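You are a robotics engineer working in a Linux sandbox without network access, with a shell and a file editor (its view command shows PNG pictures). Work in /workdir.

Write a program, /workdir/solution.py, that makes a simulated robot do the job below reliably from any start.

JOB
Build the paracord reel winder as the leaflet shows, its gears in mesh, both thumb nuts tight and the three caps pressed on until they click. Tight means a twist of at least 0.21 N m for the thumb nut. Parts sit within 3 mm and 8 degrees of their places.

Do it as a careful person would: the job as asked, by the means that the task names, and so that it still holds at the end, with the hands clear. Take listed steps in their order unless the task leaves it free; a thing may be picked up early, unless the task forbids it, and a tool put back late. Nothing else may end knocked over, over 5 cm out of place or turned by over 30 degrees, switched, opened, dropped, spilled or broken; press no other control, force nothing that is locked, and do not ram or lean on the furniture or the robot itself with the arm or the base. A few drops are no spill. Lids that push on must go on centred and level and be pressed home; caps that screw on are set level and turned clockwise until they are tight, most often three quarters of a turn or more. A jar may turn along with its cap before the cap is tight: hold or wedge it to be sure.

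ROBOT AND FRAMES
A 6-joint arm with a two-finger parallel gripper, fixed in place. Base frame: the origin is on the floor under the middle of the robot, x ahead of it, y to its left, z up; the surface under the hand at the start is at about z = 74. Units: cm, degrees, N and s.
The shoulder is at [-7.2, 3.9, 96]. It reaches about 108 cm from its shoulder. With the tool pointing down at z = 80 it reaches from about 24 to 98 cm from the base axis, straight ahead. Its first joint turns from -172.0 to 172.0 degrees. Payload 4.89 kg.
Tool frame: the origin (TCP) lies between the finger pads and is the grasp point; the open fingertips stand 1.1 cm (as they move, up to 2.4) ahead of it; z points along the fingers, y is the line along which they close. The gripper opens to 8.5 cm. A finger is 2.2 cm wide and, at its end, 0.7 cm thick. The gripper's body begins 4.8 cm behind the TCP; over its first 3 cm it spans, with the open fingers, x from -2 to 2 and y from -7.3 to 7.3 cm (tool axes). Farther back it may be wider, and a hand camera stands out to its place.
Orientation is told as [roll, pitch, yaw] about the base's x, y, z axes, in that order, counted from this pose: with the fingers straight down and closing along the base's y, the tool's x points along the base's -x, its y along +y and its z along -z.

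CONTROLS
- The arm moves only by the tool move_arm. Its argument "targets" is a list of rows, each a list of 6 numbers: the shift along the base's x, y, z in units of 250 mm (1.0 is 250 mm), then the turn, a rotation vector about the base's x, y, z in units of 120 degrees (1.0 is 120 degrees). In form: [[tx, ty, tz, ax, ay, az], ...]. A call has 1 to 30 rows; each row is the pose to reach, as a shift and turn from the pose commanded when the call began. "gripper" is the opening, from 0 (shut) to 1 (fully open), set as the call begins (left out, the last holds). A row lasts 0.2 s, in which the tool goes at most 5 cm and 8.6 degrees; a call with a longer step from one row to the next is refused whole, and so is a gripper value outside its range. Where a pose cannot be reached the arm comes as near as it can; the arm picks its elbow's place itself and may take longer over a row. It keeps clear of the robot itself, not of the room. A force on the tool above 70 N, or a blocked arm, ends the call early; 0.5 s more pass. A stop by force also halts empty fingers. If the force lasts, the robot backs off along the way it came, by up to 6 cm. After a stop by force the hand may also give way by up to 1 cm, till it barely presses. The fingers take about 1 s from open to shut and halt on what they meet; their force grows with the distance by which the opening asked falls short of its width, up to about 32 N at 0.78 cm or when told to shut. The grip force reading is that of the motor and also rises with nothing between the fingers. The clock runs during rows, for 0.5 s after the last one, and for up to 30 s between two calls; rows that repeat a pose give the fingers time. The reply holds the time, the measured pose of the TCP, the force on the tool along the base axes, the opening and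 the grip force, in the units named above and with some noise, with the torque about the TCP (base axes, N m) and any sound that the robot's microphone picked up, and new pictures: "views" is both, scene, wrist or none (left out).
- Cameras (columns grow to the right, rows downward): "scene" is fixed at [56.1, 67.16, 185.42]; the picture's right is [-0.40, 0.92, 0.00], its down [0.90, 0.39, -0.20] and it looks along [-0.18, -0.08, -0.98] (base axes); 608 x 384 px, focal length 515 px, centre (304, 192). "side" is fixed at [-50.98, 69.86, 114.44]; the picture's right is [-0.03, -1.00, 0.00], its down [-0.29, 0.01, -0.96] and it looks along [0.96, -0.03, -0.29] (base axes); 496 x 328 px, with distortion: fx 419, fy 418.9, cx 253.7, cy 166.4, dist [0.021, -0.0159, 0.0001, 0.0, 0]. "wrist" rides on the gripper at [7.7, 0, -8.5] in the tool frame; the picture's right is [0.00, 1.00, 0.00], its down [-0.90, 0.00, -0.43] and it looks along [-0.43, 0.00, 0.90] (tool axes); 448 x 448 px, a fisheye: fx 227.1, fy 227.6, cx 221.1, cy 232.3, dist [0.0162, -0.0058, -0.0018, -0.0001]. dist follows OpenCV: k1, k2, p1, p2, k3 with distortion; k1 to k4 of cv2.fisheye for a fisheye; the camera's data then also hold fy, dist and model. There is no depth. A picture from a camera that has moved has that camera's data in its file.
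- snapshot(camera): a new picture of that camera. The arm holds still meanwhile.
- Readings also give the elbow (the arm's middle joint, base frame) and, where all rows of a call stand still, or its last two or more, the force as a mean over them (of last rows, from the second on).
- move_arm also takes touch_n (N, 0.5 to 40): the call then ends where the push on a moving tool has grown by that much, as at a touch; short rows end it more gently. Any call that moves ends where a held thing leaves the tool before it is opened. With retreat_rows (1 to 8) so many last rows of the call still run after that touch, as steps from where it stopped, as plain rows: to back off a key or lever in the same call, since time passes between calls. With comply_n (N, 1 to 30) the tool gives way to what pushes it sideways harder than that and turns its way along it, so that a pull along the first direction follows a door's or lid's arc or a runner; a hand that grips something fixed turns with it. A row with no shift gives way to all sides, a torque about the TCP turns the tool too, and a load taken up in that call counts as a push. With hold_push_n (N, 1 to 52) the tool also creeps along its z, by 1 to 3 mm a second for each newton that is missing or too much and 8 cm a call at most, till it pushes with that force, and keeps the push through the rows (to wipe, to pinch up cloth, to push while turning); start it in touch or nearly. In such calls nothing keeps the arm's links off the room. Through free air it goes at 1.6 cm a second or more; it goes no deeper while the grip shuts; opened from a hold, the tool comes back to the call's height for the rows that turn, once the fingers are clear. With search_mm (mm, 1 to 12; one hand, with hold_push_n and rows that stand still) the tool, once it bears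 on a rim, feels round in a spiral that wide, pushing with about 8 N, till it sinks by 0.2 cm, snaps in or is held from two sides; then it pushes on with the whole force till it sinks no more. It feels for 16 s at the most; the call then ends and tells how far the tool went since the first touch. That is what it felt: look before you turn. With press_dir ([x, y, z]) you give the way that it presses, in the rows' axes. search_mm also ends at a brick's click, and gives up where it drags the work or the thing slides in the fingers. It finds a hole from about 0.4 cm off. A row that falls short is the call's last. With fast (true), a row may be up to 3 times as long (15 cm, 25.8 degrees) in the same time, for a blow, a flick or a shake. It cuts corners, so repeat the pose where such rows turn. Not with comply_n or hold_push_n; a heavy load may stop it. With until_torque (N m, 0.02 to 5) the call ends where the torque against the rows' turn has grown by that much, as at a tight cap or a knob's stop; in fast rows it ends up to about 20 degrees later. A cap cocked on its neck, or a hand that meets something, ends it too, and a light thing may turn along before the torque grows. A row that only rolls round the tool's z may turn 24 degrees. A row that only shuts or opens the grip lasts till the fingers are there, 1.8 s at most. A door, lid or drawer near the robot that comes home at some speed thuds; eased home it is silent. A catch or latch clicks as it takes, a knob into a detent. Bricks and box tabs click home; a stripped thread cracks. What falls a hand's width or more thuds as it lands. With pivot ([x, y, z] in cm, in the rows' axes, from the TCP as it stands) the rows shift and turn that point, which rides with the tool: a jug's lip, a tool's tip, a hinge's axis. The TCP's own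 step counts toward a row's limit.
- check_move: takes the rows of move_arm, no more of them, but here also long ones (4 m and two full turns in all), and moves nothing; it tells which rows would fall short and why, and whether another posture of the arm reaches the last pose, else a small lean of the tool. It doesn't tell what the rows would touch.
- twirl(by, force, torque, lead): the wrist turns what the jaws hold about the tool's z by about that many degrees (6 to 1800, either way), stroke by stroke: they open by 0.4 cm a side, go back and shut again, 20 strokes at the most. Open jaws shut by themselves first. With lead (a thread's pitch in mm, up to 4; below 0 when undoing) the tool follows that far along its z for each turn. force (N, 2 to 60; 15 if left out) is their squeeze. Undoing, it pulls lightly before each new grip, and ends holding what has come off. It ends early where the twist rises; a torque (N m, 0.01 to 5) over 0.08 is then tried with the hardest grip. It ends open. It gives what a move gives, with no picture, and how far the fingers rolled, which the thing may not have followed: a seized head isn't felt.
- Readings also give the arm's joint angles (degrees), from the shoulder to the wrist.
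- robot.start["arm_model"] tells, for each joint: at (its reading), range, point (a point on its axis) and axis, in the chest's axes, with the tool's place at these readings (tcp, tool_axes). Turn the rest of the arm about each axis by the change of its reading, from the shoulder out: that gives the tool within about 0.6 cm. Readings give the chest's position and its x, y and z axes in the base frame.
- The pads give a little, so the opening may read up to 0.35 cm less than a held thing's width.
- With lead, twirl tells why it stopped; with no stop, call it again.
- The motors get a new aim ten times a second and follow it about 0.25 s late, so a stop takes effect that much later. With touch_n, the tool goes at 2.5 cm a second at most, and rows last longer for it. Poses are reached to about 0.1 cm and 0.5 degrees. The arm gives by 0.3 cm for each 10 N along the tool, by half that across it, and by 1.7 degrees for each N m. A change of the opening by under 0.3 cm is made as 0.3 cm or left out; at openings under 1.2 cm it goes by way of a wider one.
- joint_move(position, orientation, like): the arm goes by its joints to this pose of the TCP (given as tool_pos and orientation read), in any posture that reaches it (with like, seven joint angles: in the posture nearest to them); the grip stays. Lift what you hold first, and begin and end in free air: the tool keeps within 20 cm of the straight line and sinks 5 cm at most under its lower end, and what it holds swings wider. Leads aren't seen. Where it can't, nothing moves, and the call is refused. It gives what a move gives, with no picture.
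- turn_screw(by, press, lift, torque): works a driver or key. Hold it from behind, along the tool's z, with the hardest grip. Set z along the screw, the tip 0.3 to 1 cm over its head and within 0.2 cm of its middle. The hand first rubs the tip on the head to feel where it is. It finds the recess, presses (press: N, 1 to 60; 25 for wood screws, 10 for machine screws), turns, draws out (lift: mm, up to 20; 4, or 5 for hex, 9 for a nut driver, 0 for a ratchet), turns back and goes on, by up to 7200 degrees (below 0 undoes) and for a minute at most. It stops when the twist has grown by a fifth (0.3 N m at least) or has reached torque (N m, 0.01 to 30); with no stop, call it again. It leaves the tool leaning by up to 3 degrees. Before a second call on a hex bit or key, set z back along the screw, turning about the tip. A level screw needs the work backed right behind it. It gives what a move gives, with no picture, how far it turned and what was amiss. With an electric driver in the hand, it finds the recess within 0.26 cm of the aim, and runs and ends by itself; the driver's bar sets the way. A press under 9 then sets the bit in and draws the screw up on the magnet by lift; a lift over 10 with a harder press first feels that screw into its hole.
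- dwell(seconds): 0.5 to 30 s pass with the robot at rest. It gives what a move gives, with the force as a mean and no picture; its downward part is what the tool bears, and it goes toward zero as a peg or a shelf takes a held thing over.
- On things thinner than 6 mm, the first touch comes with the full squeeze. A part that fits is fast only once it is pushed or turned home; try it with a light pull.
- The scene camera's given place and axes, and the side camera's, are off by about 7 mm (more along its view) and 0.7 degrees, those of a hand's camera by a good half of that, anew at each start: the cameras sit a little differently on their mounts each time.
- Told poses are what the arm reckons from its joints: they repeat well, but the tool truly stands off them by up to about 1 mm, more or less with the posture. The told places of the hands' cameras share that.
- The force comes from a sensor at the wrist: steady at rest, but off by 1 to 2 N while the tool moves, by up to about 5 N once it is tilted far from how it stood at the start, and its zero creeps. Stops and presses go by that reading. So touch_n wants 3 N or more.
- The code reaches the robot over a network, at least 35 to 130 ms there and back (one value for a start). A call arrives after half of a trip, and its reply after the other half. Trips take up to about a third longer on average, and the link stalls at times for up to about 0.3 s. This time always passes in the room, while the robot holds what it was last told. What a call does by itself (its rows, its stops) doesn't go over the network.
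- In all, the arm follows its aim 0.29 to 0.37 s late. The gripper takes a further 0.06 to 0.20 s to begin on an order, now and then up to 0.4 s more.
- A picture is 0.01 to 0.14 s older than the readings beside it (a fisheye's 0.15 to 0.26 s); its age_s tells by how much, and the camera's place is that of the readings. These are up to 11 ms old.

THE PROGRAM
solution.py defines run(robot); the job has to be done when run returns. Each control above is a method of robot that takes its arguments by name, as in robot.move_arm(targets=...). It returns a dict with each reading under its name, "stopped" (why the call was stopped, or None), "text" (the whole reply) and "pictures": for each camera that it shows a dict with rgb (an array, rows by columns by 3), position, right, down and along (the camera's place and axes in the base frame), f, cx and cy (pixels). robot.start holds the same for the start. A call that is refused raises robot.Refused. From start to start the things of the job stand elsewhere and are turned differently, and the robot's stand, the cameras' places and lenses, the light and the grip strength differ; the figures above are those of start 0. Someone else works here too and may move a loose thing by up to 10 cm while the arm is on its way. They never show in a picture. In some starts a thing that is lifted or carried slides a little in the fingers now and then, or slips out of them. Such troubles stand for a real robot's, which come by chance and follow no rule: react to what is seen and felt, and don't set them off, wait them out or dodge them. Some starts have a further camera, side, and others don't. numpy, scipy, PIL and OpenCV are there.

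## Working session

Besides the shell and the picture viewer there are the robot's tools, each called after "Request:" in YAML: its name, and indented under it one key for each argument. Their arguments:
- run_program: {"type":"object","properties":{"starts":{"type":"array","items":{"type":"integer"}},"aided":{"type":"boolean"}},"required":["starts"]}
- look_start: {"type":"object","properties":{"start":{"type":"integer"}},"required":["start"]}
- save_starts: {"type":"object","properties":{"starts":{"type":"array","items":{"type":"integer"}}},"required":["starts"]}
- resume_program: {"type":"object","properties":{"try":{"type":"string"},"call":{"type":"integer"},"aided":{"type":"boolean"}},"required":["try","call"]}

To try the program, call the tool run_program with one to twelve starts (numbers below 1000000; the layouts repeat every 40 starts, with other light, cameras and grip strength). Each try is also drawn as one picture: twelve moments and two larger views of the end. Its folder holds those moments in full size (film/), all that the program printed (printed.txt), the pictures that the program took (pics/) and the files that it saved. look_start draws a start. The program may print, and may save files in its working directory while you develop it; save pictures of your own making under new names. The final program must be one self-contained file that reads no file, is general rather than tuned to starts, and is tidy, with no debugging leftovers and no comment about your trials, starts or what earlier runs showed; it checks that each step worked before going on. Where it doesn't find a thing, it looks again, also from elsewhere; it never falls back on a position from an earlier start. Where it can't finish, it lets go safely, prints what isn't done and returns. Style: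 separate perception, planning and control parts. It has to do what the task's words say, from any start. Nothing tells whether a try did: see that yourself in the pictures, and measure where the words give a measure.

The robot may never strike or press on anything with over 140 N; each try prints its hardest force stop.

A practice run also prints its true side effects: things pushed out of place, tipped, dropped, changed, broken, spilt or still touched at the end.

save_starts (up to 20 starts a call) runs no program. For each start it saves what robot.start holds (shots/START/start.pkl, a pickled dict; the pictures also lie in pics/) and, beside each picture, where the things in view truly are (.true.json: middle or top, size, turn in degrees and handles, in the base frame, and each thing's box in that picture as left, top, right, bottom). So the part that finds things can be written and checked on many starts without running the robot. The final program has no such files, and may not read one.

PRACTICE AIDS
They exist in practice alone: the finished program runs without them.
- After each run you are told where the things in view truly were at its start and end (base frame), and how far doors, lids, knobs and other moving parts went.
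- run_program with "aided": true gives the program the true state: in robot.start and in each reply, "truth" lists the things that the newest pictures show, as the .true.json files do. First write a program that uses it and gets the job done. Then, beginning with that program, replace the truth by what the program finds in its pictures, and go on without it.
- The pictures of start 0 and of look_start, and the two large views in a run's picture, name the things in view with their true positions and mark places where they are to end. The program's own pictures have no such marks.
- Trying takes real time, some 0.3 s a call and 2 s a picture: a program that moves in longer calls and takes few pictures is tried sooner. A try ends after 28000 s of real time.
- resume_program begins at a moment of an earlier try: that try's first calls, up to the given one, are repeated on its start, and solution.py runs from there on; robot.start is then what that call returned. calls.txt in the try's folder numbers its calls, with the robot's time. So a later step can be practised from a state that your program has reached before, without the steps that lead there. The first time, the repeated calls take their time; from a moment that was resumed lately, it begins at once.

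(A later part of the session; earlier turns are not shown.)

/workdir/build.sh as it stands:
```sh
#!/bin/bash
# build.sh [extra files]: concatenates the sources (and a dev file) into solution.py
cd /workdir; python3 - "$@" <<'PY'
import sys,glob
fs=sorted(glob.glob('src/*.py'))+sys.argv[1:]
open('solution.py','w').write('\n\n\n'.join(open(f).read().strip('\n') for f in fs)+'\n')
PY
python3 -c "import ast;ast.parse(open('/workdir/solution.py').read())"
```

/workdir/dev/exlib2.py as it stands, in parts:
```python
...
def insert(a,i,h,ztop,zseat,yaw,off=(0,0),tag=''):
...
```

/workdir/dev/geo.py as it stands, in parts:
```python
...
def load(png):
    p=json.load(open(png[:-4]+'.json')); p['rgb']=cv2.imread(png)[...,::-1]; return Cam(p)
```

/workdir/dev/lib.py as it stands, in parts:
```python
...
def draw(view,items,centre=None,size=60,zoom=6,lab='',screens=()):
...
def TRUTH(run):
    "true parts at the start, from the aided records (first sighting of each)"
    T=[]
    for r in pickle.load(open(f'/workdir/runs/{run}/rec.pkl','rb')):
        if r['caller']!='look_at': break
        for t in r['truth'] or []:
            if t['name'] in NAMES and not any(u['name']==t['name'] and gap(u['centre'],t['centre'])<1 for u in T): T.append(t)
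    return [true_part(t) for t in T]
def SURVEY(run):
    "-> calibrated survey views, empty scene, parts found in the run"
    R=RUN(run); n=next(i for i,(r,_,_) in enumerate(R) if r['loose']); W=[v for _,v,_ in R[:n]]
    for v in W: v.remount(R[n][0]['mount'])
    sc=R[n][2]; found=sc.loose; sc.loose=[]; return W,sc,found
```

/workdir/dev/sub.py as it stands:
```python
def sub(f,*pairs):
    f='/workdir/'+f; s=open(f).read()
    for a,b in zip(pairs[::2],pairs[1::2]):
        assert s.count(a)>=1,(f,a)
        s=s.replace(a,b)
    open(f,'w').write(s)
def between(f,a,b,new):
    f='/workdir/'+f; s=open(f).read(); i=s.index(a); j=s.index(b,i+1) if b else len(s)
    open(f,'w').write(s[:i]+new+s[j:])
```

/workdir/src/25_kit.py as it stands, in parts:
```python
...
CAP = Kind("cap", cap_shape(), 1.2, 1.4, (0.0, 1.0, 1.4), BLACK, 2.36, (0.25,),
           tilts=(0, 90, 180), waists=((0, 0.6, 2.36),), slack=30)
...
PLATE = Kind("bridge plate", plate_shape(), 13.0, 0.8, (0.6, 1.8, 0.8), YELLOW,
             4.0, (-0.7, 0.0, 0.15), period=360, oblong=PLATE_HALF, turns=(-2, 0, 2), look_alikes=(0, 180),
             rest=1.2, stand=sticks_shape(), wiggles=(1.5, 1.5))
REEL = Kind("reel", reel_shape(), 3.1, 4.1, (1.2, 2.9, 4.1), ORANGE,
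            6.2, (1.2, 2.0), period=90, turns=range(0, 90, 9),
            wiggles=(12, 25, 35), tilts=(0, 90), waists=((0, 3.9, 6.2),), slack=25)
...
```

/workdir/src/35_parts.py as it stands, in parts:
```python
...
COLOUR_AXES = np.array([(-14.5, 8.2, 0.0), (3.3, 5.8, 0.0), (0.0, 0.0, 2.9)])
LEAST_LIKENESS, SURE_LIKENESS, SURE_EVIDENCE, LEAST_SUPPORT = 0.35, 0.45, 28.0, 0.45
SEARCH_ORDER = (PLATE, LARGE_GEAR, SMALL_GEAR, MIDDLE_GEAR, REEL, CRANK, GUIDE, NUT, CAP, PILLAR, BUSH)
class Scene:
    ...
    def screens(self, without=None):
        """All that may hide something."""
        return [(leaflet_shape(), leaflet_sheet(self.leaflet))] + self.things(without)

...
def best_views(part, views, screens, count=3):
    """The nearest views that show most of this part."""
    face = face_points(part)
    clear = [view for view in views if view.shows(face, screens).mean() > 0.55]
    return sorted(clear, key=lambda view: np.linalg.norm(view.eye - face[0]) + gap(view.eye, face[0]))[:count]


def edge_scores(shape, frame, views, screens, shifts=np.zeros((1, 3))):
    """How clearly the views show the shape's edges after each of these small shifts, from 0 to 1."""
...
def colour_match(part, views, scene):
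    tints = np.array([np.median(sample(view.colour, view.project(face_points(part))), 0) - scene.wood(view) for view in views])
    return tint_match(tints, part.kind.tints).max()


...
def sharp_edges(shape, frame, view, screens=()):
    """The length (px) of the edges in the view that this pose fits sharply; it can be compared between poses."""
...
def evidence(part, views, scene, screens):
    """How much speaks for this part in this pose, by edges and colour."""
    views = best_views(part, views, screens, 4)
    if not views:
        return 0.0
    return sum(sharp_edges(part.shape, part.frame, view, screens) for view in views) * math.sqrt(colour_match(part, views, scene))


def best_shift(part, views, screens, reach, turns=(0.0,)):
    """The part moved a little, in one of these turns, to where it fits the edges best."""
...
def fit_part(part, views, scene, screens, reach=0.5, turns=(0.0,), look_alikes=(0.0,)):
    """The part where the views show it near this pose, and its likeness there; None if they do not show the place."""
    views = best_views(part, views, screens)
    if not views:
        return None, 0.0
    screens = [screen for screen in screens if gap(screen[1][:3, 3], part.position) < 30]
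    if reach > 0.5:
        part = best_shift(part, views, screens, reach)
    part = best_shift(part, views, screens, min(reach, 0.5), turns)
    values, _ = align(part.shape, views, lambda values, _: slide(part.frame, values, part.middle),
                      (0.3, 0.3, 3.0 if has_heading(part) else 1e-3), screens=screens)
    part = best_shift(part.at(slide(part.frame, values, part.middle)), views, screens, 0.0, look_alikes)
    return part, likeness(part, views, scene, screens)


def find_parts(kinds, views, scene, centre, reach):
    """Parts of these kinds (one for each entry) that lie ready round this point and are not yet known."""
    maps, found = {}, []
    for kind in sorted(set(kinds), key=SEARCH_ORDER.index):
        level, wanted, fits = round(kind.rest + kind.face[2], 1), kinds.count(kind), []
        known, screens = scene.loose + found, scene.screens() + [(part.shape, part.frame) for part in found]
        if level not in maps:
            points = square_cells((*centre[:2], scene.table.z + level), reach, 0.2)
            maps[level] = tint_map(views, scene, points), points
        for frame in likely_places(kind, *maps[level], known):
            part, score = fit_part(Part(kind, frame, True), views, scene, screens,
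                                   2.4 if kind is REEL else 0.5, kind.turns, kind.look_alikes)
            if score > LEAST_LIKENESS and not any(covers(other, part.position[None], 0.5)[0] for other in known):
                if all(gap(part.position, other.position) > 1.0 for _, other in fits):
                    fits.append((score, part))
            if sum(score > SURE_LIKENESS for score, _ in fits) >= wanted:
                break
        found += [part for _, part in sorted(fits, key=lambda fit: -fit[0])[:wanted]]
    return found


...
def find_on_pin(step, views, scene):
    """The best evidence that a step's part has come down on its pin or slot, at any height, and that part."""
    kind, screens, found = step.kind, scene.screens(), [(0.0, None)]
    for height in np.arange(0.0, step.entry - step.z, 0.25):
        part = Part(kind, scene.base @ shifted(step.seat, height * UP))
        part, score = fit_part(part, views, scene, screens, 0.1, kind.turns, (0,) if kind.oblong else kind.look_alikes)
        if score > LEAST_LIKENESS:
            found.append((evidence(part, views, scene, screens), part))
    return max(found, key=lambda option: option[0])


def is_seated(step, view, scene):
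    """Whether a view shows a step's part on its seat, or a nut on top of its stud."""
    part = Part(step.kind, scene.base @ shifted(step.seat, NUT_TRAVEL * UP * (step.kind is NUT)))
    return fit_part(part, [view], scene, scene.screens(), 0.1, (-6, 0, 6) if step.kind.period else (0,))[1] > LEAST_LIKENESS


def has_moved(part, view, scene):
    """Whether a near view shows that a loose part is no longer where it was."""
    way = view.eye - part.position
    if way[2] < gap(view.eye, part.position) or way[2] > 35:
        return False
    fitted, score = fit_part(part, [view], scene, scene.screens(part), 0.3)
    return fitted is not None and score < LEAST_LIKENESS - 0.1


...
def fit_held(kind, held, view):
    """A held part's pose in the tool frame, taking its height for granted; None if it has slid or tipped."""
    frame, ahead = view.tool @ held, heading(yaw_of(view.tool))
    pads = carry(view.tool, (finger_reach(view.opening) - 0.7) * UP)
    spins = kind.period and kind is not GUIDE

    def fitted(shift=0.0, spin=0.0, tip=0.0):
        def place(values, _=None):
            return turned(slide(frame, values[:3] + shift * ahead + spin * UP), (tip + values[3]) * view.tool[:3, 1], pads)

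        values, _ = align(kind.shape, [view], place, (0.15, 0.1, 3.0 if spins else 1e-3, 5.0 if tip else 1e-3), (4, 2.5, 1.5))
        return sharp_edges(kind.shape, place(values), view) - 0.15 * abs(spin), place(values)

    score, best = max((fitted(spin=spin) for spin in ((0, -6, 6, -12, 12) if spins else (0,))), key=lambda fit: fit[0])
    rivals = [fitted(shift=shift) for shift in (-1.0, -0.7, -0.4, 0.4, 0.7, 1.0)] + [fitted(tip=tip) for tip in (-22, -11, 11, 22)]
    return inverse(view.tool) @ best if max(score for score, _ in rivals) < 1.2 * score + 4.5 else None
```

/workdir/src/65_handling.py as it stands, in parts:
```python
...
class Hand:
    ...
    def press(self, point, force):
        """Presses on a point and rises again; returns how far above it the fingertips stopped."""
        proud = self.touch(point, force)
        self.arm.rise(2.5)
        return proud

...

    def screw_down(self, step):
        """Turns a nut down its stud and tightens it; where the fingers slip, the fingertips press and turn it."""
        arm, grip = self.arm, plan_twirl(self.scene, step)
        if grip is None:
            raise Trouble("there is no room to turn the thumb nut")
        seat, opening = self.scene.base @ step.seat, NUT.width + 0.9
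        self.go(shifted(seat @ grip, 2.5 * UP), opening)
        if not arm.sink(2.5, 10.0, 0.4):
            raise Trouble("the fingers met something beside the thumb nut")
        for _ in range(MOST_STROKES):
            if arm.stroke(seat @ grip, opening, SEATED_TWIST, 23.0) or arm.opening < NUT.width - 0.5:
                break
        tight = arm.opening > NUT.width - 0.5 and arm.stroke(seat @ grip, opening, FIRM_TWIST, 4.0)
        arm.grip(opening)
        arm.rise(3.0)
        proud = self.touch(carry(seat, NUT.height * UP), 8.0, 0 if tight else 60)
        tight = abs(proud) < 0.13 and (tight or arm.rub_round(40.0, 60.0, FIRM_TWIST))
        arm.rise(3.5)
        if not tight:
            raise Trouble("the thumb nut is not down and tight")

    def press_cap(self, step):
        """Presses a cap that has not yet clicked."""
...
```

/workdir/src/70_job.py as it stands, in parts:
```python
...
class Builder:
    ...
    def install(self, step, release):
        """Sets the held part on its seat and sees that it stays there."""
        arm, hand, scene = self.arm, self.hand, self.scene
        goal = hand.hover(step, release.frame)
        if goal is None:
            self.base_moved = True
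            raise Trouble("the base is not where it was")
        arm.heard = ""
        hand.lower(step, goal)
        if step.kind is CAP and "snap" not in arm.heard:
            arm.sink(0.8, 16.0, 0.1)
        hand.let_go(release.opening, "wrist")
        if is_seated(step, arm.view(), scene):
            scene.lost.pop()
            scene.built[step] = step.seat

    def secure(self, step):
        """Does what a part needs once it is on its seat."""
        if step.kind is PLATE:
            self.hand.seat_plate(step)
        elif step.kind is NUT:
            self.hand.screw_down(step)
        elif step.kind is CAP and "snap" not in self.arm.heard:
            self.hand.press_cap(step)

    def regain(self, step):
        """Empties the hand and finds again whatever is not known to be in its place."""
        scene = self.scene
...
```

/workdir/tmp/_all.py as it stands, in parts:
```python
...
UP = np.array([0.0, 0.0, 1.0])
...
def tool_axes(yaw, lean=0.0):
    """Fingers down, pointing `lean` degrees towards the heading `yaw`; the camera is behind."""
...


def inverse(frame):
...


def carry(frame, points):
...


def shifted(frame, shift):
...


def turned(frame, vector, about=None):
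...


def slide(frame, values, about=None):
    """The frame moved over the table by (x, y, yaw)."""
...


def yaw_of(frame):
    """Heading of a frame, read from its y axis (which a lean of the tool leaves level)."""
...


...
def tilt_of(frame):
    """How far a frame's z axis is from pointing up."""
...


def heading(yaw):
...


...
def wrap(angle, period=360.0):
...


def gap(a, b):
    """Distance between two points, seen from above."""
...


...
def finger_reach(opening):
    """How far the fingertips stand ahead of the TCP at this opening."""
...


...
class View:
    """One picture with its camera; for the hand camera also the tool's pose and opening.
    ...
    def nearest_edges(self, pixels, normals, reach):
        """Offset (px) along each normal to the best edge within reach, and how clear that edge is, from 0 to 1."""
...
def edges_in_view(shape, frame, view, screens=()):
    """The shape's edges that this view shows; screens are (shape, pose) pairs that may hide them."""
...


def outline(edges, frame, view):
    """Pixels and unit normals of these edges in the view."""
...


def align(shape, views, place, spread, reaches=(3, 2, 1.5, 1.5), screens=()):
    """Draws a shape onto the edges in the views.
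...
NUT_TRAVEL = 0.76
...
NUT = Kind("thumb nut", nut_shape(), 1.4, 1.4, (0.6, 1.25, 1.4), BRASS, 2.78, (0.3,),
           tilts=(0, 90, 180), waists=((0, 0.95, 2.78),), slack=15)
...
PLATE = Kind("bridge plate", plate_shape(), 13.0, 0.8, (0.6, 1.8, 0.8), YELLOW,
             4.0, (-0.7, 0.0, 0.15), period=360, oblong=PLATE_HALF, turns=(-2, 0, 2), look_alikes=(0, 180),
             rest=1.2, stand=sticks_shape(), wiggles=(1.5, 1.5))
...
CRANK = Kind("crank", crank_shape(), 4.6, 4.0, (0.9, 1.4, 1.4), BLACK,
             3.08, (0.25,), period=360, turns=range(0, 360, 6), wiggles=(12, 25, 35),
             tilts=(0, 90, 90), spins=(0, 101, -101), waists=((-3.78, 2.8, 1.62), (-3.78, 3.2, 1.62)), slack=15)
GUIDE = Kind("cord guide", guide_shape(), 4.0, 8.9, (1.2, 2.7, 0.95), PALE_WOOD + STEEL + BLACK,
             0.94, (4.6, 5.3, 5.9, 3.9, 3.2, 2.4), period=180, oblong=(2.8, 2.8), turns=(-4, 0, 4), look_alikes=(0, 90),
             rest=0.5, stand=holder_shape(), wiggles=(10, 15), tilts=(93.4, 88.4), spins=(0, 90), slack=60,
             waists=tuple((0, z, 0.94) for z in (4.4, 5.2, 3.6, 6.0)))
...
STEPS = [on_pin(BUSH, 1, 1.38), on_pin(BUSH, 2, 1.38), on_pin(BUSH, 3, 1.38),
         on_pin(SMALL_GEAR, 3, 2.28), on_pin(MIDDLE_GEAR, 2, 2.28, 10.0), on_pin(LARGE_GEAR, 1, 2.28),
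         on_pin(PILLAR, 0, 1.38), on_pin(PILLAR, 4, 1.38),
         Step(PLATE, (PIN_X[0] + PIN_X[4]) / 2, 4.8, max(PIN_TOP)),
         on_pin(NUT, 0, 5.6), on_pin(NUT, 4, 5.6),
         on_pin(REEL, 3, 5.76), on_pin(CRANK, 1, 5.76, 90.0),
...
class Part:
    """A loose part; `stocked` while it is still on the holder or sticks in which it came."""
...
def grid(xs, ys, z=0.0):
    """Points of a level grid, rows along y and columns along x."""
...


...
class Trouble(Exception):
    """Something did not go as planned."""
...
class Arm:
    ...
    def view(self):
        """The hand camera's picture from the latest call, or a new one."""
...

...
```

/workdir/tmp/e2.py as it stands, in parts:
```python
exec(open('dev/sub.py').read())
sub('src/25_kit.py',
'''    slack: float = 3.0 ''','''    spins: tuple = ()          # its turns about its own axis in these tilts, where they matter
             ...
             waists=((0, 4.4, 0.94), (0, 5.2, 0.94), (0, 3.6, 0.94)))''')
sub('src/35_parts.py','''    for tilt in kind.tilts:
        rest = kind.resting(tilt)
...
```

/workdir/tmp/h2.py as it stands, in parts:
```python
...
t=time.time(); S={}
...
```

View /workdir/tmp/o.png

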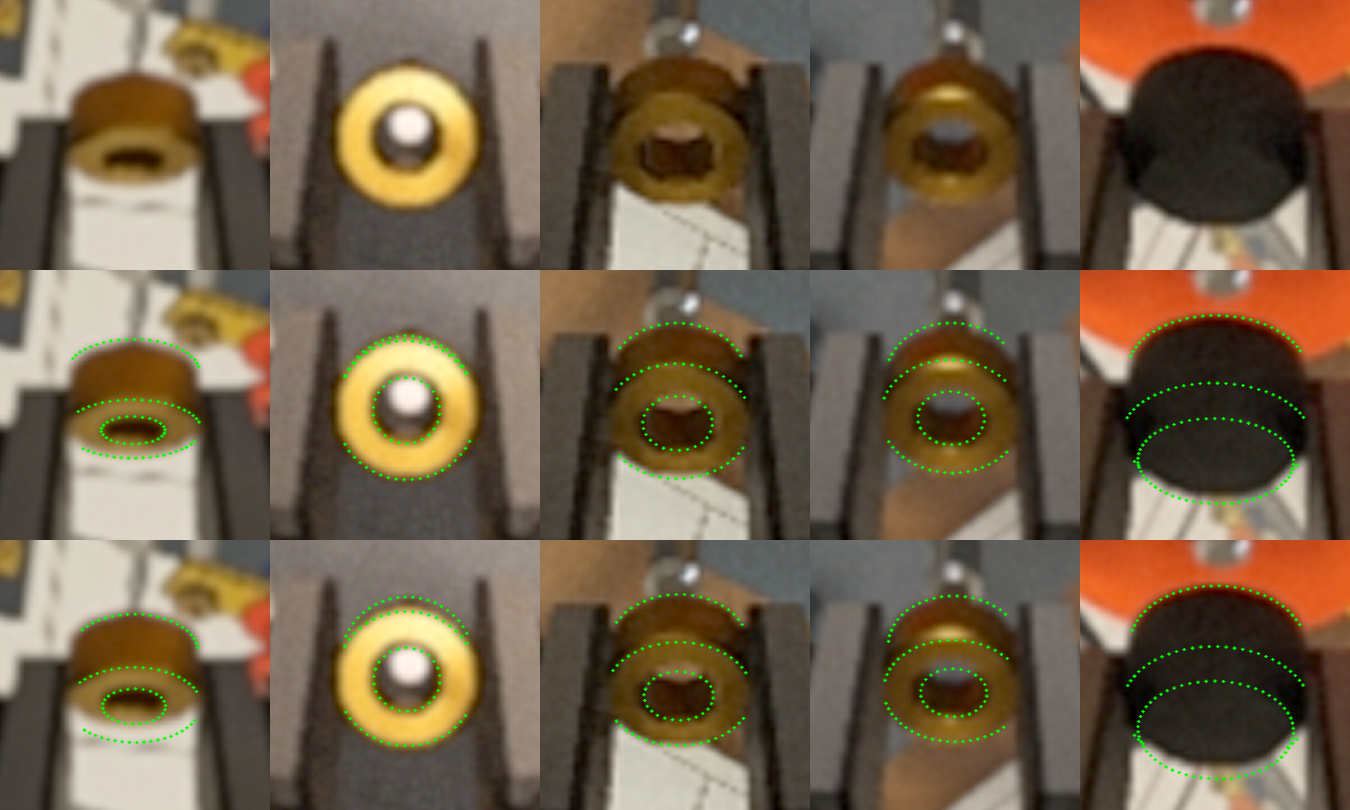

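```bash
cd /workdir && export OMP_NUM_THREADS=1; cat > tmp/h8a.py <<'E'
import sys; sys.path.insert(0,'/workdir/dev'); from lib import *
D=[]
for run in sorted(glob.glob('runs/02[45]_*')):
    for r in pickle.load(open(run+'/rec.pkl','rb')):
        if r['caller']=='hover' and r['part']:
            k=KN[r['part']]; fr=r['tool']@r['held']; c=carry(fr,(-1.53*(k is CRANK),0,k.height/2))
            T=[t for t in r['truth'] or [] if k.name in t['name']]; t=min(T,key=lambda t:np.linalg.norm(t['centre']-c)) if T else None
            D.append(dict(run=run[5:],n=r['n'],kind=k.name,pic=r['pic'],tool=r['tool'],opening=r['opening'],mount=r['mount'],held=r['held'],
              err=None if t is None else (t['centre']-c)@tool_axes(yaw_of(r['tool'])),tilt=t and t.get('tilt'),dyaw=t and wrap(t['yaw']-yaw_of(fr),k.period or 1)))
pickle.dump(D,open('tmp/held2.pkl','wb')); print(len(D))
for d in D:
    if d['err'] is not None and (np.abs(d['err']).max()>0.25 or d['tilt']>3 or abs(d['dyaw'])>4): print(d['run'],d['n'],d['kind'],d['err'],d['tilt'],round(d['dyaw']))
E
python3 tmp/h8a.py; sed -n 60,150p src/20_camera.py
```

```text
345
024_start8 143 pillar [ 0.178 -0.029  0.256] 1 0
025_start18 155 bridge plate [-0.835  0.042  0.037] 0 -179
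025_start23 382 cap [0.252 0.06  0.035] 0 0
        return local[..., :2] * (off_axis * stretch / radius)[..., None] * self.focal + self.centre

    def rays(self, pixels):
        flat = (np.asarray(pixels, float) - self.centre) / self.focal
        seen = np.maximum(np.hypot(flat[..., 0], flat[..., 1]), 1e-9)
        off_axis = seen
        for _ in range(5):
            off_axis = seen / self._stretch(off_axis ** 2)
        angle = off_axis if self.fisheye else np.arctan(off_axis)
        local = np.concatenate([flat * (np.sin(angle) / seen)[..., None], np.cos(angle)[..., None]], -1)
        return local @ self.frame[:3, :3].T

    def on_level(self, pixels, z):
        rays = self.rays(pixels)
        return self.eye + rays * ((z - self.eye[2]) / np.minimum(rays[..., 2], -1e-3))[..., None]

    def shows(self, points, screens=()):
        """Which points lie in the picture, neither behind the gripper nor behind a (shape, pose)."""
        pixels = self.project(points)
        inside = np.all((pixels > 4) & (pixels < np.array(self.rgb.shape[1::-1]) - 5), -1)
        if self.tool is not None:
            inside &= np.linalg.norm(pixels - self.centre, axis=-1) < FISHEYE_RADIUS - 4
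            gripper = Shape()
            gripper.blocks = gripper_blocks(self.opening)
            screens = [(gripper, self.tool), *screens]
        for screen, place in screens:
            back = inverse(place)
            inside[inside] = ~screen.hides(carry(back, self.eye), carry(back, points[inside]), 0.1)
        return inside

    def ignoring(self, points):
        """A copy of this view in which the edges at these points count for nothing."""
        view = copy.copy(self)
        view.slopes, view.heed = {}, self.heed.copy()
        for pixel in np.round(self.project(points)).astype(int).tolist():
            cv2.circle(view.heed, pixel, 3, 0, -1)
        return view

    def edge_strength(self, pixels, normals, blur=0.7):
        """How sharply the colour changes across the given normals, from 0 to 1."""
        if blur not in self.slopes:
            smooth = cv2.GaussianBlur(self.tone, (0, 0), blur)
            self.slopes[blur] = [self.heed[..., None] * cv2.Sobel(smooth, cv2.CV_32F, *order, scale=1 / 8)
                                 for order in ((1, 0), (0, 1))]
        by_column, by_row = (sample(slope, pixels) for slope in self.slopes[blur])
        nx, ny = normals[..., :1].astype(np.float32), normals[..., 1:].astype(np.float32)
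        across = np.linalg.norm(by_column * nx + by_row * ny, axis=-1)
        along = np.linalg.norm(by_row * nx - by_column * ny, axis=-1)
        strength = np.maximum(across - along, 0.0)
        return strength / (strength + 2.5)

    def nearest_edges(self, pixels, normals, reach):
        """Offset (px) along each normal to the best edge within reach, and how clear that edge is, from 0 to 1."""
        steps = np.arange(-reach - 1.0, reach + 1.01, 0.5)
        tangents = normals[:, ::-1] * (1, -1)
        line = pixels[:, None] + steps[:, None] * normals[:, None]
        profile = sum(sample(self.tone, line + side * tangents[:, None]) for side in (-0.7, 0, 0.7)) / 3
        slope = np.linalg.norm(profile[:, 3:] - profile[:, :-3], axis=-1) / 1.5
        places = (steps[3:] + steps[:-3]) / 2
        before, here, after = slope[:, :-2], slope[:, 1:-1], slope[:, 2:]
        peaks = (here >= before) & (here > after)
        merit = peaks * np.sqrt(here) * np.exp(-(places[1:-1] / reach) ** 2)
        pick = np.arange(len(pixels)), merit.argmax(1)
        bend = np.minimum(before[pick] - 2 * here[pick] + after[pick], -1e-6)
        offset = places[1:-1][pick[1]] + np.clip(0.25 * (before[pick] - after[pick]) / bend, -0.25, 0.25)
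        return offset, np.clip((here[pick] - 0.8) / 3.0, 0.0, 1.0) * peaks[pick] * sample(self.heed, pixels)


def behind_block(eye, points, low, high):
    """Which points are hidden from the eye by an axis-parallel block."""
    enter, leave = 0.0, 1.0
    for axis in range(3):
        way = points[..., axis] - eye[axis] + 1e-9
        first, second = (low[axis] - eye[axis]) / way, (high[axis] - eye[axis]) / way
        enter, leave = np.maximum(enter, np.minimum(first, second)), np.minimum(leave, np.maximum(first, second))
    return enter < leave


def behind_drum(eye, points, x, y, radius, bottom, top):
    """Which points are hidden from the eye by an upright cylinder."""
    way, start = points - eye, eye[:2] - (x, y)
    a = np.maximum(way[..., 0] ** 2 + way[..., 1] ** 2, 1e-12)
    b = way[..., :2] @ start
    root = b * b - a * (start @ start - radius ** 2)
    half = np.sqrt(np.maximum(root, 0.0))
    rise = np.where(np.abs(way[..., 2]) < 1e-9, 1e-9, way[..., 2])
    first, second = (bottom - eye[2]) / rise, (top - eye[2]) / rise
    enter = np.maximum(np.maximum((-b - half) / a, np.minimum(first, second)), 0.0)
    leave = np.minimum(np.minimum((-b + half) / a, np.maximum(first, second)), 1.0)
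    return (root > 0) & (enter < leave)
```

```bash
cd /workdir && export OMP_NUM_THREADS=1; cat > tmp/h8.py <<'E'
import sys; sys.path.insert(0,'/workdir/dev'); from lib import *
D=pickle.load(open('tmp/held2.pkl','rb')); part=int(sys.argv[1])
def sharp(shape, frame, view):
    edges = edges_in_view(shape, frame, view)
    if not len(edges): return np.zeros(3)
    pixels, normals = outline(edges, frame, view); out=[]
    overlap = np.exp(-((pixels[:, None] - pixels) ** 2).sum(-1) / 1.5 ** 2).sum(1)
    for tol,reach,base in ((0.7,1.5,0.12),(1.2,2.5,0.2),(1.6,3.0,0.25)):
        offset, clearness = view.nearest_edges(pixels, normals, reach)
        out.append(((clearness * np.exp(-(offset / tol) ** 2) - base) / overlap).sum())
    return np.array(out)
def scores(kind,held,view):
    frame, ahead = view.tool @ held, heading(yaw_of(view.tool))
    pads = carry(view.tool, (finger_reach(view.opening) - 0.7) * UP)
    spins = kind.period and kind is not GUIDE
    def fitted(shift=0.0, spin=0.0, tip=0.0):
        def place(values, _=None):
            return turned(slide(frame, values[:3] + shift * ahead + spin * UP), (tip + values[3]) * view.tool[:3, 1], pads)
        values, _ = align(kind.shape, [view], place, (0.15, 0.1, 3.0 if spins else 1e-3, 5.0 if tip else 1e-3), (4, 2.5, 1.5))
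        return np.r_[sharp(kind.shape, place(values), view),tip+values[3],(place(values)-frame)[:3,3]@ahead]
    return np.array([fitted()]+[fitted(shift=shift) for shift in (-1.0, -0.7, -0.4, 0.4, 0.7, 1.0)] + [fitted(tip=tip) for tip in (-22, -11, 11, 22)])
out=[]
for d in D[part::2]:
    k=KN[d['kind']]; v=View(d['pic'],d['tool'],d['opening'],d['mount']); fr=v.tool@d['held']; ah=heading(yaw_of(v.tool))
    pads=carry(v.tool,(finger_reach(v.opening)-0.7)*UP); sg=np.random.choice([-1,1])
    out.append((d['kind'],d['run'],d['n'],[scores(k,inverse(v.tool)@p,v) for p in (fr,shifted(fr,0.7*sg*ah),turned(fr,18*sg*v.tool[:3,1],pads))]))
pickle.dump(out,open(f'tmp/h8_{part}.pkl','wb'))
E
time (python3 tmp/h8.py 0 & python3 tmp/h8.py 1; wait); cat > tmp/h8b.py <<'E'
import pickle,numpy as np
O=pickle.load(open('tmp/h8_0.pkl','rb'))+pickle.load(open('tmp/h8_1.pkl','rb'))
kinds=sorted(set(o[0] for o in O))
for j in range(3):
  for far in (0,1):
    for a,b in ((1.2,4.5),(1.2,8)):
        def flag(S):
            R=S[1:]
            if far: R=R[(np.abs(R[:,3])>9)|(np.abs(R[:,4])>0.25)&(np.abs(R[:,3])<0.1)]
            return len(R)>0 and R[:,j].max()>=a*S[0,j]+b
        F=np.array([[flag(S) for S in o[3]] for o in O])
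        print(j,far,a,b,F.sum(0),' '.join('%s:%d/%.0f/%.0f'%(k[:4],*(F[[o[0]==k for o in O]].sum(0)[0],*(100*F[[o[0]==k for o in O]].mean(0)[1:]))) for k in kinds))
E
python3 tmp/h8b.py
```

```text
0 0 1.2 4.5 [  6 312 301] brid:0/95/100 bush:4/72/84 cap:1/97/54 cord:0/47/74 cran:0/100/100 larg:0/100/100 midd:1/100/100 pill:0/98/100 reel:0/95/100 smal:0/100/100 thum:0/100/98
0 0 1.2 8 [  2 285 276] brid:0/95/100 bush:1/50/70 cap:0/85/41 cord:0/26/47 cran:0/100/100 larg:0/100/100 midd:1/100/100 pill:0/92/98 reel:0/95/100 smal:0/100/95 thum:0/100/95
0 1 1.2 4.5 [  0 312 301] brid:0/95/100 bush:0/72/84 cap:0/97/54 cord:0/47/74 cran:0/100/100 larg:0/100/100 midd:0/100/100 pill:0/98/100 reel:0/95/100 smal:0/100/100 thum:0/100/98
0 1 1.2 8 [  0 285 276] brid:0/95/100 bush:0/50/70 cap:0/85/41 cord:0/26/47 cran:0/100/100 larg:0/100/100 midd:0/100/100 pill:0/92/98 reel:0/95/100 smal:0/100/95 thum:0/100/95
1 0 1.2 4.5 [  1 319 304] brid:0/100/100 bush:0/80/88 cap:0/98/54 cord:0/42/74 cran:0/100/100 larg:0/100/100 midd:1/100/100 pill:0/100/100 reel:0/95/100 smal:0/100/100 thum:0/100/100
1 0 1.2 8 [  1 299 274] brid:0/100/100 bush:0/58/70 cap:0/95/33 cord:0/21/53 cran:0/100/100 larg:0/100/100 midd:1/100/100 pill:0/100/98 reel:0/95/100 smal:0/100/100 thum:0/100/98
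1 1 1.2 4.5 [  0 319 304] brid:0/100/100 bush:0/80/88 cap:0/98/54 cord:0/42/74 cran:0/100/100 larg:0/100/100 midd:0/100/100 pill:0/100/100 reel:0/95/100 smal:0/100/100 thum:0/100/100
1 1 1.2 8 [  0 299 274] brid:0/100/100 bush:0/58/70 cap:0/95/33 cord:0/21/53 cran:0/100/100 larg:0/100/100 midd:0/100/100 pill:0/100/98 reel:0/95/100 smal:0/100/100 thum:0/100/98
2 0 1.2 4.5 [  1 316 303] brid:0/100/100 bush:0/78/89 cap:0/98/51 cord:0/32/74 cran:0/100/100 larg:0/100/100 midd:1/100/100 pill:0/100/100 reel:0/95/100 smal:0/100/100 thum:0/100/100
2 0 1.2 8 [  0 303 272] brid:0/100/100 bush:0/66/73 cap:0/95/26 cord:0/16/53 cran:0/100/100 larg:0/100/100 midd:0/100/100 pill:0/100/98 reel:0/95/100 smal:0/100/100 thum:0/100/98
2 1 1.2 4.5 [  0 316 303] brid:0/100/100 bush:0/78/89 cap:0/98/51 cord:0/32/74 cran:0/100/100 larg:0/100/100 midd:0/100/100 pill:0/100/100 reel:0/95/100 smal:0/100/100 thum:0/100/100
2 1 1.2 8 [  0 303 272] brid:0/100/100 bush:0/66/73 cap:0/95/26 cord:0/16/53 cran:0/100/100 larg:0/100/100 midd:0/100/100 pill:0/100/98 reel:0/95/100 smal:0/100/100 thum:0/100/98
real	0m55.141s
user	1m48.324s
sys	0m0.480s
```

```bash
cd /workdir && export OMP_NUM_THREADS=1; cat > tmp/e3.py <<'E'
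exec(open('dev/sub.py').read())
sub('src/35_parts.py','''    rivals = [fitted(shift=shift) for shift in (-1.0, -0.7, -0.4, 0.4, 0.7, 1.0)] + [fitted(tip=tip) for tip in (-22, -11, 11, 22)]
    return inverse(view.tool) @ best if max(score for score, _ in rivals) < 1.2 * score + 4.5 else None
''','''    slid = [rival for rival, there in map(fitted, (-1.0, -0.7, -0.4, 0.4, 0.7, 1.0)) if gap(there[:3, 3], best[:3, 3]) > 0.25]
    tipped = [rival for rival, there in (fitted(tip=tip) for tip in (-22, -11, 11, 22)) if tilt_of(inverse(best) @ there) > 9]
    return inverse(view.tool) @ best if max(slid + tipped, default=0.0) < 1.2 * score + 4.5 else None
''')
E
python3 tmp/e3.py; cat > tmp/s1.py <<'E'
import sys; sys.path.insert(0,'/workdir/dev'); from lib import *
ims=[]; L={}
for run in sorted(glob.glob('runs/02[45]_*')):
    for r,v,sc in RUN(run[5:]):
        if r['caller']!='install': continue
        st=next(s for s in STEPS if s not in sc.built)
        part = Part(st.kind, sc.base @ shifted(st.seat, NUT_TRAVEL * UP * (st.kind is NUT)))
        p,s=fit_part(part, [v], sc, sc.screens(), 0.1, (-6, 0, 6) if st.kind.period else (0,))
        L.setdefault(st.kind.name,[]).append(round(float(s),2))
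        if st.kind is GUIDE:
            e=(edge_scores(p.shape,p.frame,[v],sc.screens())[0],colour_match(p,[v],sc)) if p else (0,0)
            ims.append(draw(v,[(GUIDE.shape,(p or part).frame)][:len(ims)%2],part.middle,70,1.9,'%s e%.2f c%.2f'%(run[9:],*e)))
for k in L: print(k,sorted(L[k])[:8])
ims+=[ims[0]*0]*(20-len(ims))
cv2.imwrite('tmp/o.png',np.vstack([np.hstack(ims[i:i+5]) for i in range(0,20,5)]))
E
python3 tmp/s1.py
```

```text
bush [0.41, 0.42, 0.44, 0.44, 0.44, 0.45, 0.46, 0.47]
small gear [0.36, 0.4, 0.41, 0.42, 0.43, 0.43, 0.44, 0.44]
middle gear [0.6, 0.61, 0.61, 0.63, 0.65, 0.66, 0.67, 0.67]
large gear [0.43, 0.46, 0.47, 0.48, 0.49, 0.5, 0.51, 0.51]
pillar [0.4, 0.41, 0.41, 0.42, 0.42, 0.45, 0.45, 0.46]
bridge plate [0.78, 0.78, 0.8, 0.8, 0.8, 0.81, 0.81, 0.81]
thumb nut [0.44, 0.45, 0.45, 0.46, 0.49, 0.52, 0.52, 0.52]
reel [0.65, 0.66, 0.67, 0.67, 0.68, 0.69, 0.69, 0.69]
crank [0.58, 0.58, 0.58, 0.6, 0.61, 0.62, 0.63, 0.63]
cap [0.0, 0.38, 0.39, 0.43, 0.43, 0.43, 0.44, 0.45]
cord guide [0.3, 0.32, 0.35, 0.35, 0.35, 0.39, 0.39, 0.39]
```

View /workdir/tmp/o.png

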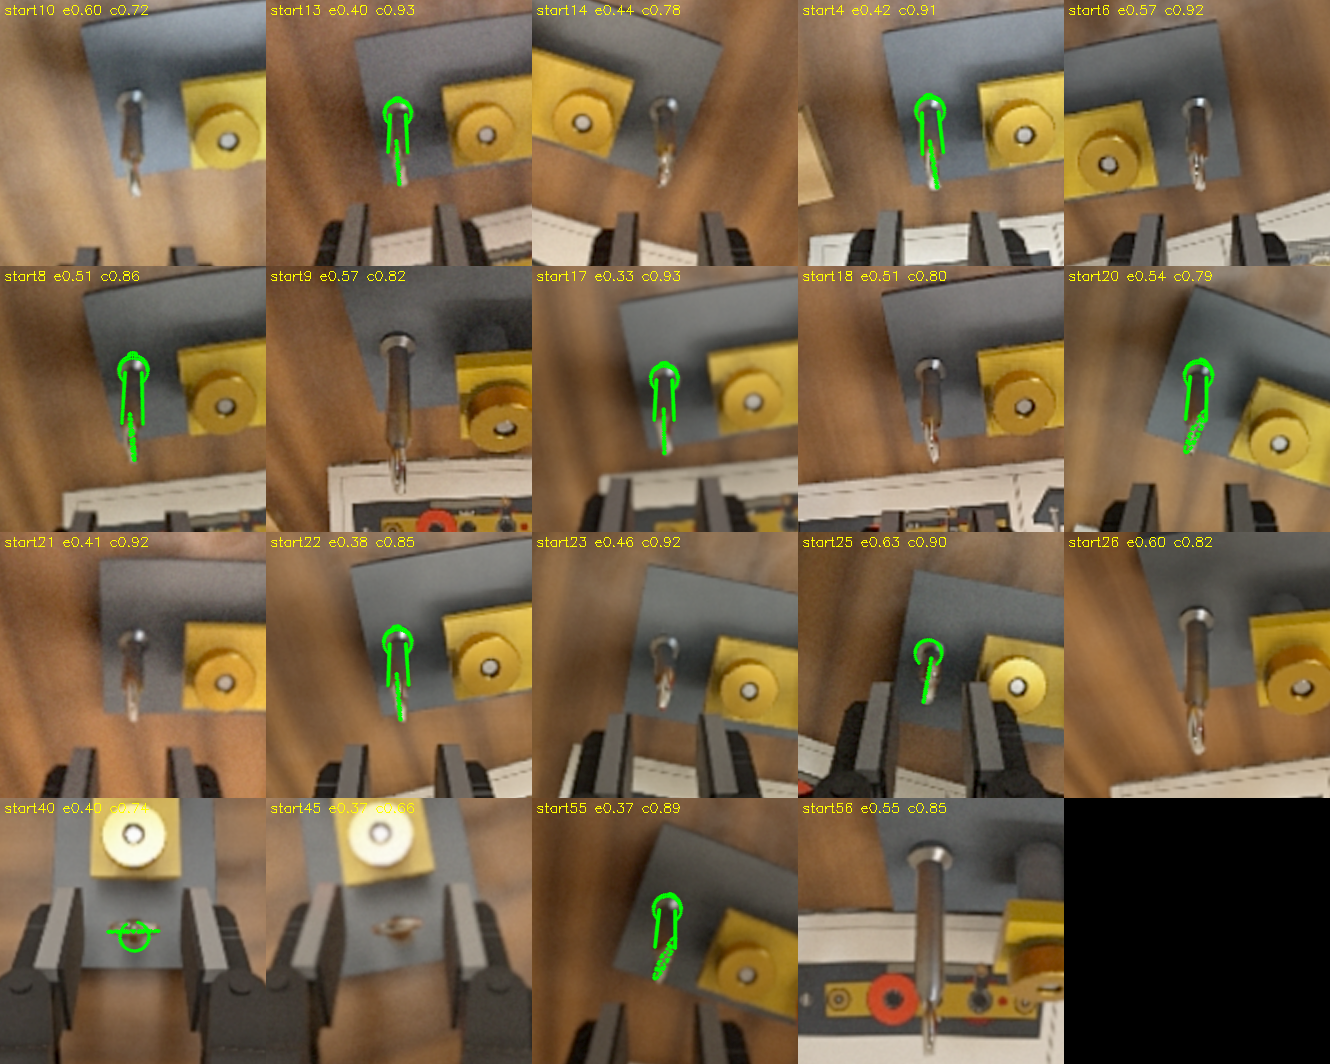

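```bash
cd /workdir && export OMP_NUM_THREADS=1; cat > tmp/s2.py <<'E'
import sys; sys.path.insert(0,'/workdir/dev'); from lib import *
L={}; M={}
for run in sorted(glob.glob('runs/02[45]_*'))[int(sys.argv[1])::2]:
    for r,v,sc in RUN(run[5:]):
        if r['caller']!='install': continue
        st0=next(s for s in STEPS if s not in sc.built); sc.built[st0]=st0.seat
        i=STEPS.index(st0)
        for st in STEPS[i+1:i+4]+([STEPS[-1]] if 7<=i<13 else []):
            if abs(st.x-st0.x)>11: continue
            under=[s for s in STEPS[i+1:STEPS.index(st)] if abs(s.x-st.x)<1 or s.kind is PLATE]
            if under and st.kind is not GUIDE: continue
            part = Part(st.kind, sc.base @ shifted(st.seat, NUT_TRAVEL * UP * (st.kind is NUT)))
            p,s=fit_part(part, [v], sc, sc.screens(), 0.1, (-6, 0, 6) if st.kind.period else (0,))
            if p: L.setdefault(st.kind.name,[]).append(round(float(s),2))
for k in L: print(k,len(L[k]),sorted(L[k])[::-1][:8])
E
python3 tmp/s2.py 0 > tmp/a.txt & python3 tmp/s2.py 1; wait; cat tmp/a.txt
```

```text
bush 13 [0.16, 0.15, 0.13, 0.13, 0.12, 0.12, 0.11, 0.1]
middle gear 27 [0.14, 0.13, 0.13, 0.12, 0.11, 0.11, 0.1, 0.09]
small gear 10 [0.12, 0.12, 0.09, 0.08, 0.08, 0.07, 0.07, 0.07]
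large gear 19 [0.0, 0.0, 0.0, 0.0, 0.0, 0.0, 0.0, 0.0]
pillar 6 [0.1, 0.09, 0.09, 0.07, 0.06, 0.01]
bridge plate 10 [0.02, 0.01, 0.01, 0.01, 0.01, 0.0, 0.0, 0.0]
reel 18 [0.0, 0.0, 0.0, 0.0, 0.0, 0.0, 0.0, 0.0]
cord guide 29 [0.34, 0.31, 0.29, 0.29, 0.27, 0.27, 0.22, 0.21]
crank 15 [0.0, 0.0, 0.0, 0.0, 0.0, 0.0, 0.0, 0.0]
cap 55 [0.4, 0.39, 0.39, 0.38, 0.36, 0.36, 0.36, 0.35]
bush 16 [0.17, 0.17, 0.16, 0.16, 0.16, 0.16, 0.15, 0.14]
middle gear 28 [0.15, 0.14, 0.13, 0.12, 0.12, 0.1, 0.1, 0.09]
small gear 10 [0.1, 0.1, 0.08, 0.07, 0.07, 0.06, 0.06, 0.06]
large gear 24 [0.0, 0.0, 0.0, 0.0, 0.0, 0.0, 0.0, 0.0]
pillar 7 [0.24, 0.12, 0.06, 0.06, 0.04, 0.03, 0.01]
bridge plate 10 [0.01, 0.01, 0.01, 0.01, 0.01, 0.01, 0.0, 0.0]
cord guide 22 [0.23, 0.2, 0.18, 0.18, 0.17, 0.17, 0.17, 0.15]
reel 16 [0.0, 0.0, 0.0, 0.0, 0.0, 0.0, 0.0, 0.0]
crank 18 [0.03, 0.0, 0.0, 0.0, 0.0, 0.0, 0.0, 0.0]
cap 61 [0.4, 0.39, 0.38, 0.38, 0.37, 0.37, 0.36, 0.36]
```

```bash
cd /workdir && export OMP_NUM_THREADS=1; cat > tmp/e4.py <<'E'
exec(open('dev/sub.py').read())
sub('src/35_parts.py','LEAST_LIKENESS, SURE_LIKENESS, SURE_EVIDENCE, LEAST_SUPPORT = 0.35, 0.45, 28.0, 0.45',
'FAINT_LIKENESS, LEAST_LIKENESS, SURE_LIKENESS = 0.26, 0.35, 0.45\nSURE_EVIDENCE, LEAST_SUPPORT = 28.0, 0.45',
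'(-6, 0, 6) if step.kind.period else (0,))[1] > LEAST_LIKENESS','(-6, 0, 6) if step.kind.period else (0,))[1] > FAINT_LIKENESS',
'score < LEAST_LIKENESS - 0.1','score < FAINT_LIKENESS',
'''    """How much speaks for this part in this pose, by edges and colour."""''','''    """How much speaks for this part in this pose, by edges and colour; a long part has to show more edges."""''',
'''    return sum(sharp_edges(part.shape, part.frame, view, screens) for view in views) * math.sqrt(colour_match(part, views, scene))
''','''    edges = sum(sharp_edges(part.shape, part.frame, view, screens) for view in views)
    return edges * math.sqrt(colour_match(part, views, scene)) / max(1.0, part.kind.height / 3.5)
''',
'''    if reach > 0.5:
        part = best_shift(part, views, screens, reach)
    part = best_shift(part, views, screens, min(reach, 0.5), turns)
''','''    if reach > 1.5:
        part, reach = best_shift(part, views, screens, reach), 0.5
    part = best_shift(part, views, screens, reach, turns)
''',
'2.4 if kind is REEL else 0.5, kind.turns','{REEL: 2.4, PLATE: 1.2}.get(kind, 0.5), kind.turns',
'''fit_part(part, views, scene, screens, 0.1, kind.turns, (0,) if kind.oblong else kind.look_alikes)''',
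'''fit_part(part, views, scene, screens, 0.1, *([] if kind.oblong else [kind.turns, kind.look_alikes]))''')
sub('src/25_kit.py','turns=(-2, 0, 2), look_alikes=(0, 180),','turns=(-2, 0, 2, 178, 180, 182),')
sub('src/65_handling.py','''    def screw_down(self, step):''','''    def seat_guide(self, step):
        if abs(self.press(carry(self.scene.base @ step.seat, GUIDE.height * UP), 8.0)) > 0.25:
            raise Trouble("the cord guide does not stand in its slot")

    def screw_down(self, step):''')
sub('src/70_job.py','''        """Sets the held part on its seat and sees that it stays there."""''','''        """Sets the held part on its seat and sees that it stays there; the caps and the guide are felt for later."""''',
'if is_seated(step, arm.view(), scene):','if step.kind in (CAP, GUIDE) or is_seated(step, arm.view(), scene):',
'''            self.hand.press_cap(step)
''','''            self.hand.press_cap(step)
        elif step.kind is GUIDE:
            self.hand.seat_guide(step)
''')
E
python3 tmp/e4.py; cat > tmp/t4.py <<'E'
import sys,time; sys.path.insert(0,'/workdir/dev'); from lib import *
for run in sorted(glob.glob('runs/02[45]_*'))[int(sys.argv[1])::2]:
    run=run[5:]; W,sc,found=SURVEY(run); W=W[2:]; T=[p for p in TRUTH(run) if p.kind is PLATE][0]; t0=time.time()
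    p=find_parts([PLATE],W,sc,sc.table.frame[:3,3],sc.table.radius)[0]; t1=time.time()-t0
    scr=sc.screens(); vs=best_views(p,W,scr); tk=np.arange(-1.2,1.21,0.1); sh=grid(tk,tk).reshape(-1,3)
    a=edge_scores(p.shape,p.frame,vs,scr,sh).max(); b=edge_scores(p.shape,turned(p.frame,(0,0,180)),vs,scr,sh).max()
    print(run,'err %.2f %.0f'%(gap(p.position,T.position),wrap(yaw_of(p.frame)-yaw_of(T.frame))),'%.2f %.2f'%(a,b),len(vs),'%.0fs'%t1)
E
python3 tmp/t4.py 0 > tmp/a.txt & python3 tmp/t4.py 1; wait; cat tmp/a.txt
```

```text
024_start13 err 0.08 0 0.86 0.69 3 2s
024_start16 err 0.13 0 0.86 0.70 3 2s
024_start6 err 0.09 0 0.87 0.71 3 2s
024_start9 err 0.09 0 0.86 0.68 3 2s
025_start18 err 0.08 -0 0.88 0.71 3 2s
025_start21 err 0.04 -0 0.85 0.67 3 2s
025_start23 err 0.08 0 0.86 0.69 3 2s
025_start26 err 0.05 0 0.87 0.70 3 2s
025_start45 err 0.01 -0 0.83 0.67 3 2s
025_start56 err 0.10 0 0.86 0.70 3 2s
024_start10 err 0.05 -0 0.86 0.67 3 2s
024_start14 err 0.05 0 0.85 0.67 3 2s
024_start4 err 0.02 -0 0.88 0.71 3 2s
024_start8 err 0.08 -0 0.86 0.71 3 2s
025_start17 err 0.09 0 0.85 0.67 3 2s
025_start20 err 0.12 -0 0.87 0.68 3 2s
025_start22 err 0.10 -0 0.87 0.70 3 2s
025_start25 err 0.10 0 0.88 0.71 3 2s
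025_start40 err 0.07 0 0.86 0.68 3 2s
025_start55 err 0.03 -0 0.82 0.65 3 2s
```

```bash
cd /workdir && ./build.sh dev/dbg.py; grep -B9 -A6 "feel_round" runs/025_start25/log.txt | cut -c1-150; echo; tail -22 runs/025_start56/log.txt | cut -c1-150; echo; cat runs/025_start*/log.txt | grep -c "give_way"; cat runs/025_start*/log.txt | grep -c "wiggle";  cat runs/025_start*/log.txt | grep "press_cap\|rub_round" | wc -l
```

```text
   hover  -> [37.94 65.17 78.84]/-37.5 t496 #190 F0.0 w4.00  foot[-1.79 -0.02 12.35] 
   sink (6.54,10.00) -> False t505 #192 F2.0 w4.00 S foot[-1.7   0.03  5.81] 
   wiggle ([38.01 65.17 79.85],1.50) -> None t511 #193 F4.1 w4.00  foot[-1.71 -0.    5.79] 
   sink (1.14,10.00) -> False t513 #194 F1.9 w4.00 S foot[-1.7   0.01  5.76] 
   wiggle ([37.99 65.15 79.8 ],1.50) -> None t519 #195 F3.7 w4.00  foot[-1.7   0.01  5.76] 
   sink (1.11,10.00) -> False t521 #196 F2.0 w4.00 S foot[-1.7   0.02  5.76] 
   give_way () -> None t523 #197 F6.5 w4.00  foot[-1.71  0.02  5.73] 
   sink (1.08,10.00) -> False t525 #198 F1.8 w4.00 S foot[-1.7   0.02  5.74] 
   STOP stopped in row 10: it sank and bears again, or is held from two sides; the commanded pose is now the measured  #199 [0.13, 0.11, 0.01]
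   feel_round () -> None t529 #199 F5.5 w4.00 S foot[-1.74 -0.01  4.8 ] 
   sink (0.15,10.00) -> True t531 #200 F3.7 w4.00  foot[-1.74 -0.01  4.8 ] 
   lower  -> None t531 #200 F3.7 w4.00  foot[-1.74 -0.01  4.8 ] (26s)
   is_seated  -> True  
   sink (2.75,15.00,0.15) -> False t544 #206 F0.8 w0.00 S 
   touch  -> -0.07 t544 #206 F0.8 w0.00 S 
   sink (2.75,15.00,0.15) -> False t554 #210 F0.9 w0.00 S 

   hover  -> [50.29 56.81 84.07]/-0.8 t1154 #450 F0.0 w2.37  foot[ 2.94  0.03 12.4 ] 
   sink (1.08,10.00) -> False t1158 #452 F11.1 w2.37 S foot[ 3.05  0.03 10.65] 
   heard snap #453
   give_way () -> None t1160 #453 F5.3 w2.37  foot[3.11 0.05 9.99] 
   sink (-0.07,10.00) -> True t1162 #454 F4.6 w2.37  foot[3.11 0.05 9.99] 
   lower  -> None t1162 #454 F4.6 w2.37  foot[3.11 0.05 9.99] 
   is_seated  -> True  
   complete (cap@3.0) -> None t1166 #457 F-0.7 w3.41  (159s)
   plan_move  -> (cord guide[46.56 35.61 74.81]/91.5/t88,G[c2.3 lean-30 yaw1 o2.9],R[c8.6 [58.21 49.99 74.48]/139.2],True)  
   aim_at  -> True t1174 #459 F0.0 w3.00  
    truth-held [0.18 0.05 0.04] 1 [1.6, 1.9, 8.9] 89
   fit_held  -> [4.67 0.03 5.13]/-89.8/t121  
   take  -> None t1182 #463 F-0.5 w1.00  foot[ 13.97 -18.37   2.78] 
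    truth-held [-0.07 -0.03  0.11] -2 [1.6, 1.9, 8.9] 0
   fit_held  -> [4.76 0.   5.  ]/-89.8/t121  
   refit_base  -> [47.98 58.67 74.06]/-40.7  
   hover  -> [58.15 49.91 74.48]/139.3 t1189 #465 F0.0 w1.00  foot[13.44 -0.03  2.8 ] 
   sink (1.32,10.00) -> True t1193 #467 F3.9 w1.00  foot[13.43 -0.04  0.47] 
   lower  -> None t1193 #467 F3.9 w1.00  foot[13.43 -0.04  0.47] 
   is_seated  -> True  
   complete (cord guide@13.4) -> None t1198 #470 F-0.2 w2.00  (22s)
   withdraw  -> None t1204 #472 F0.0 w8.50  

16
7
0
```

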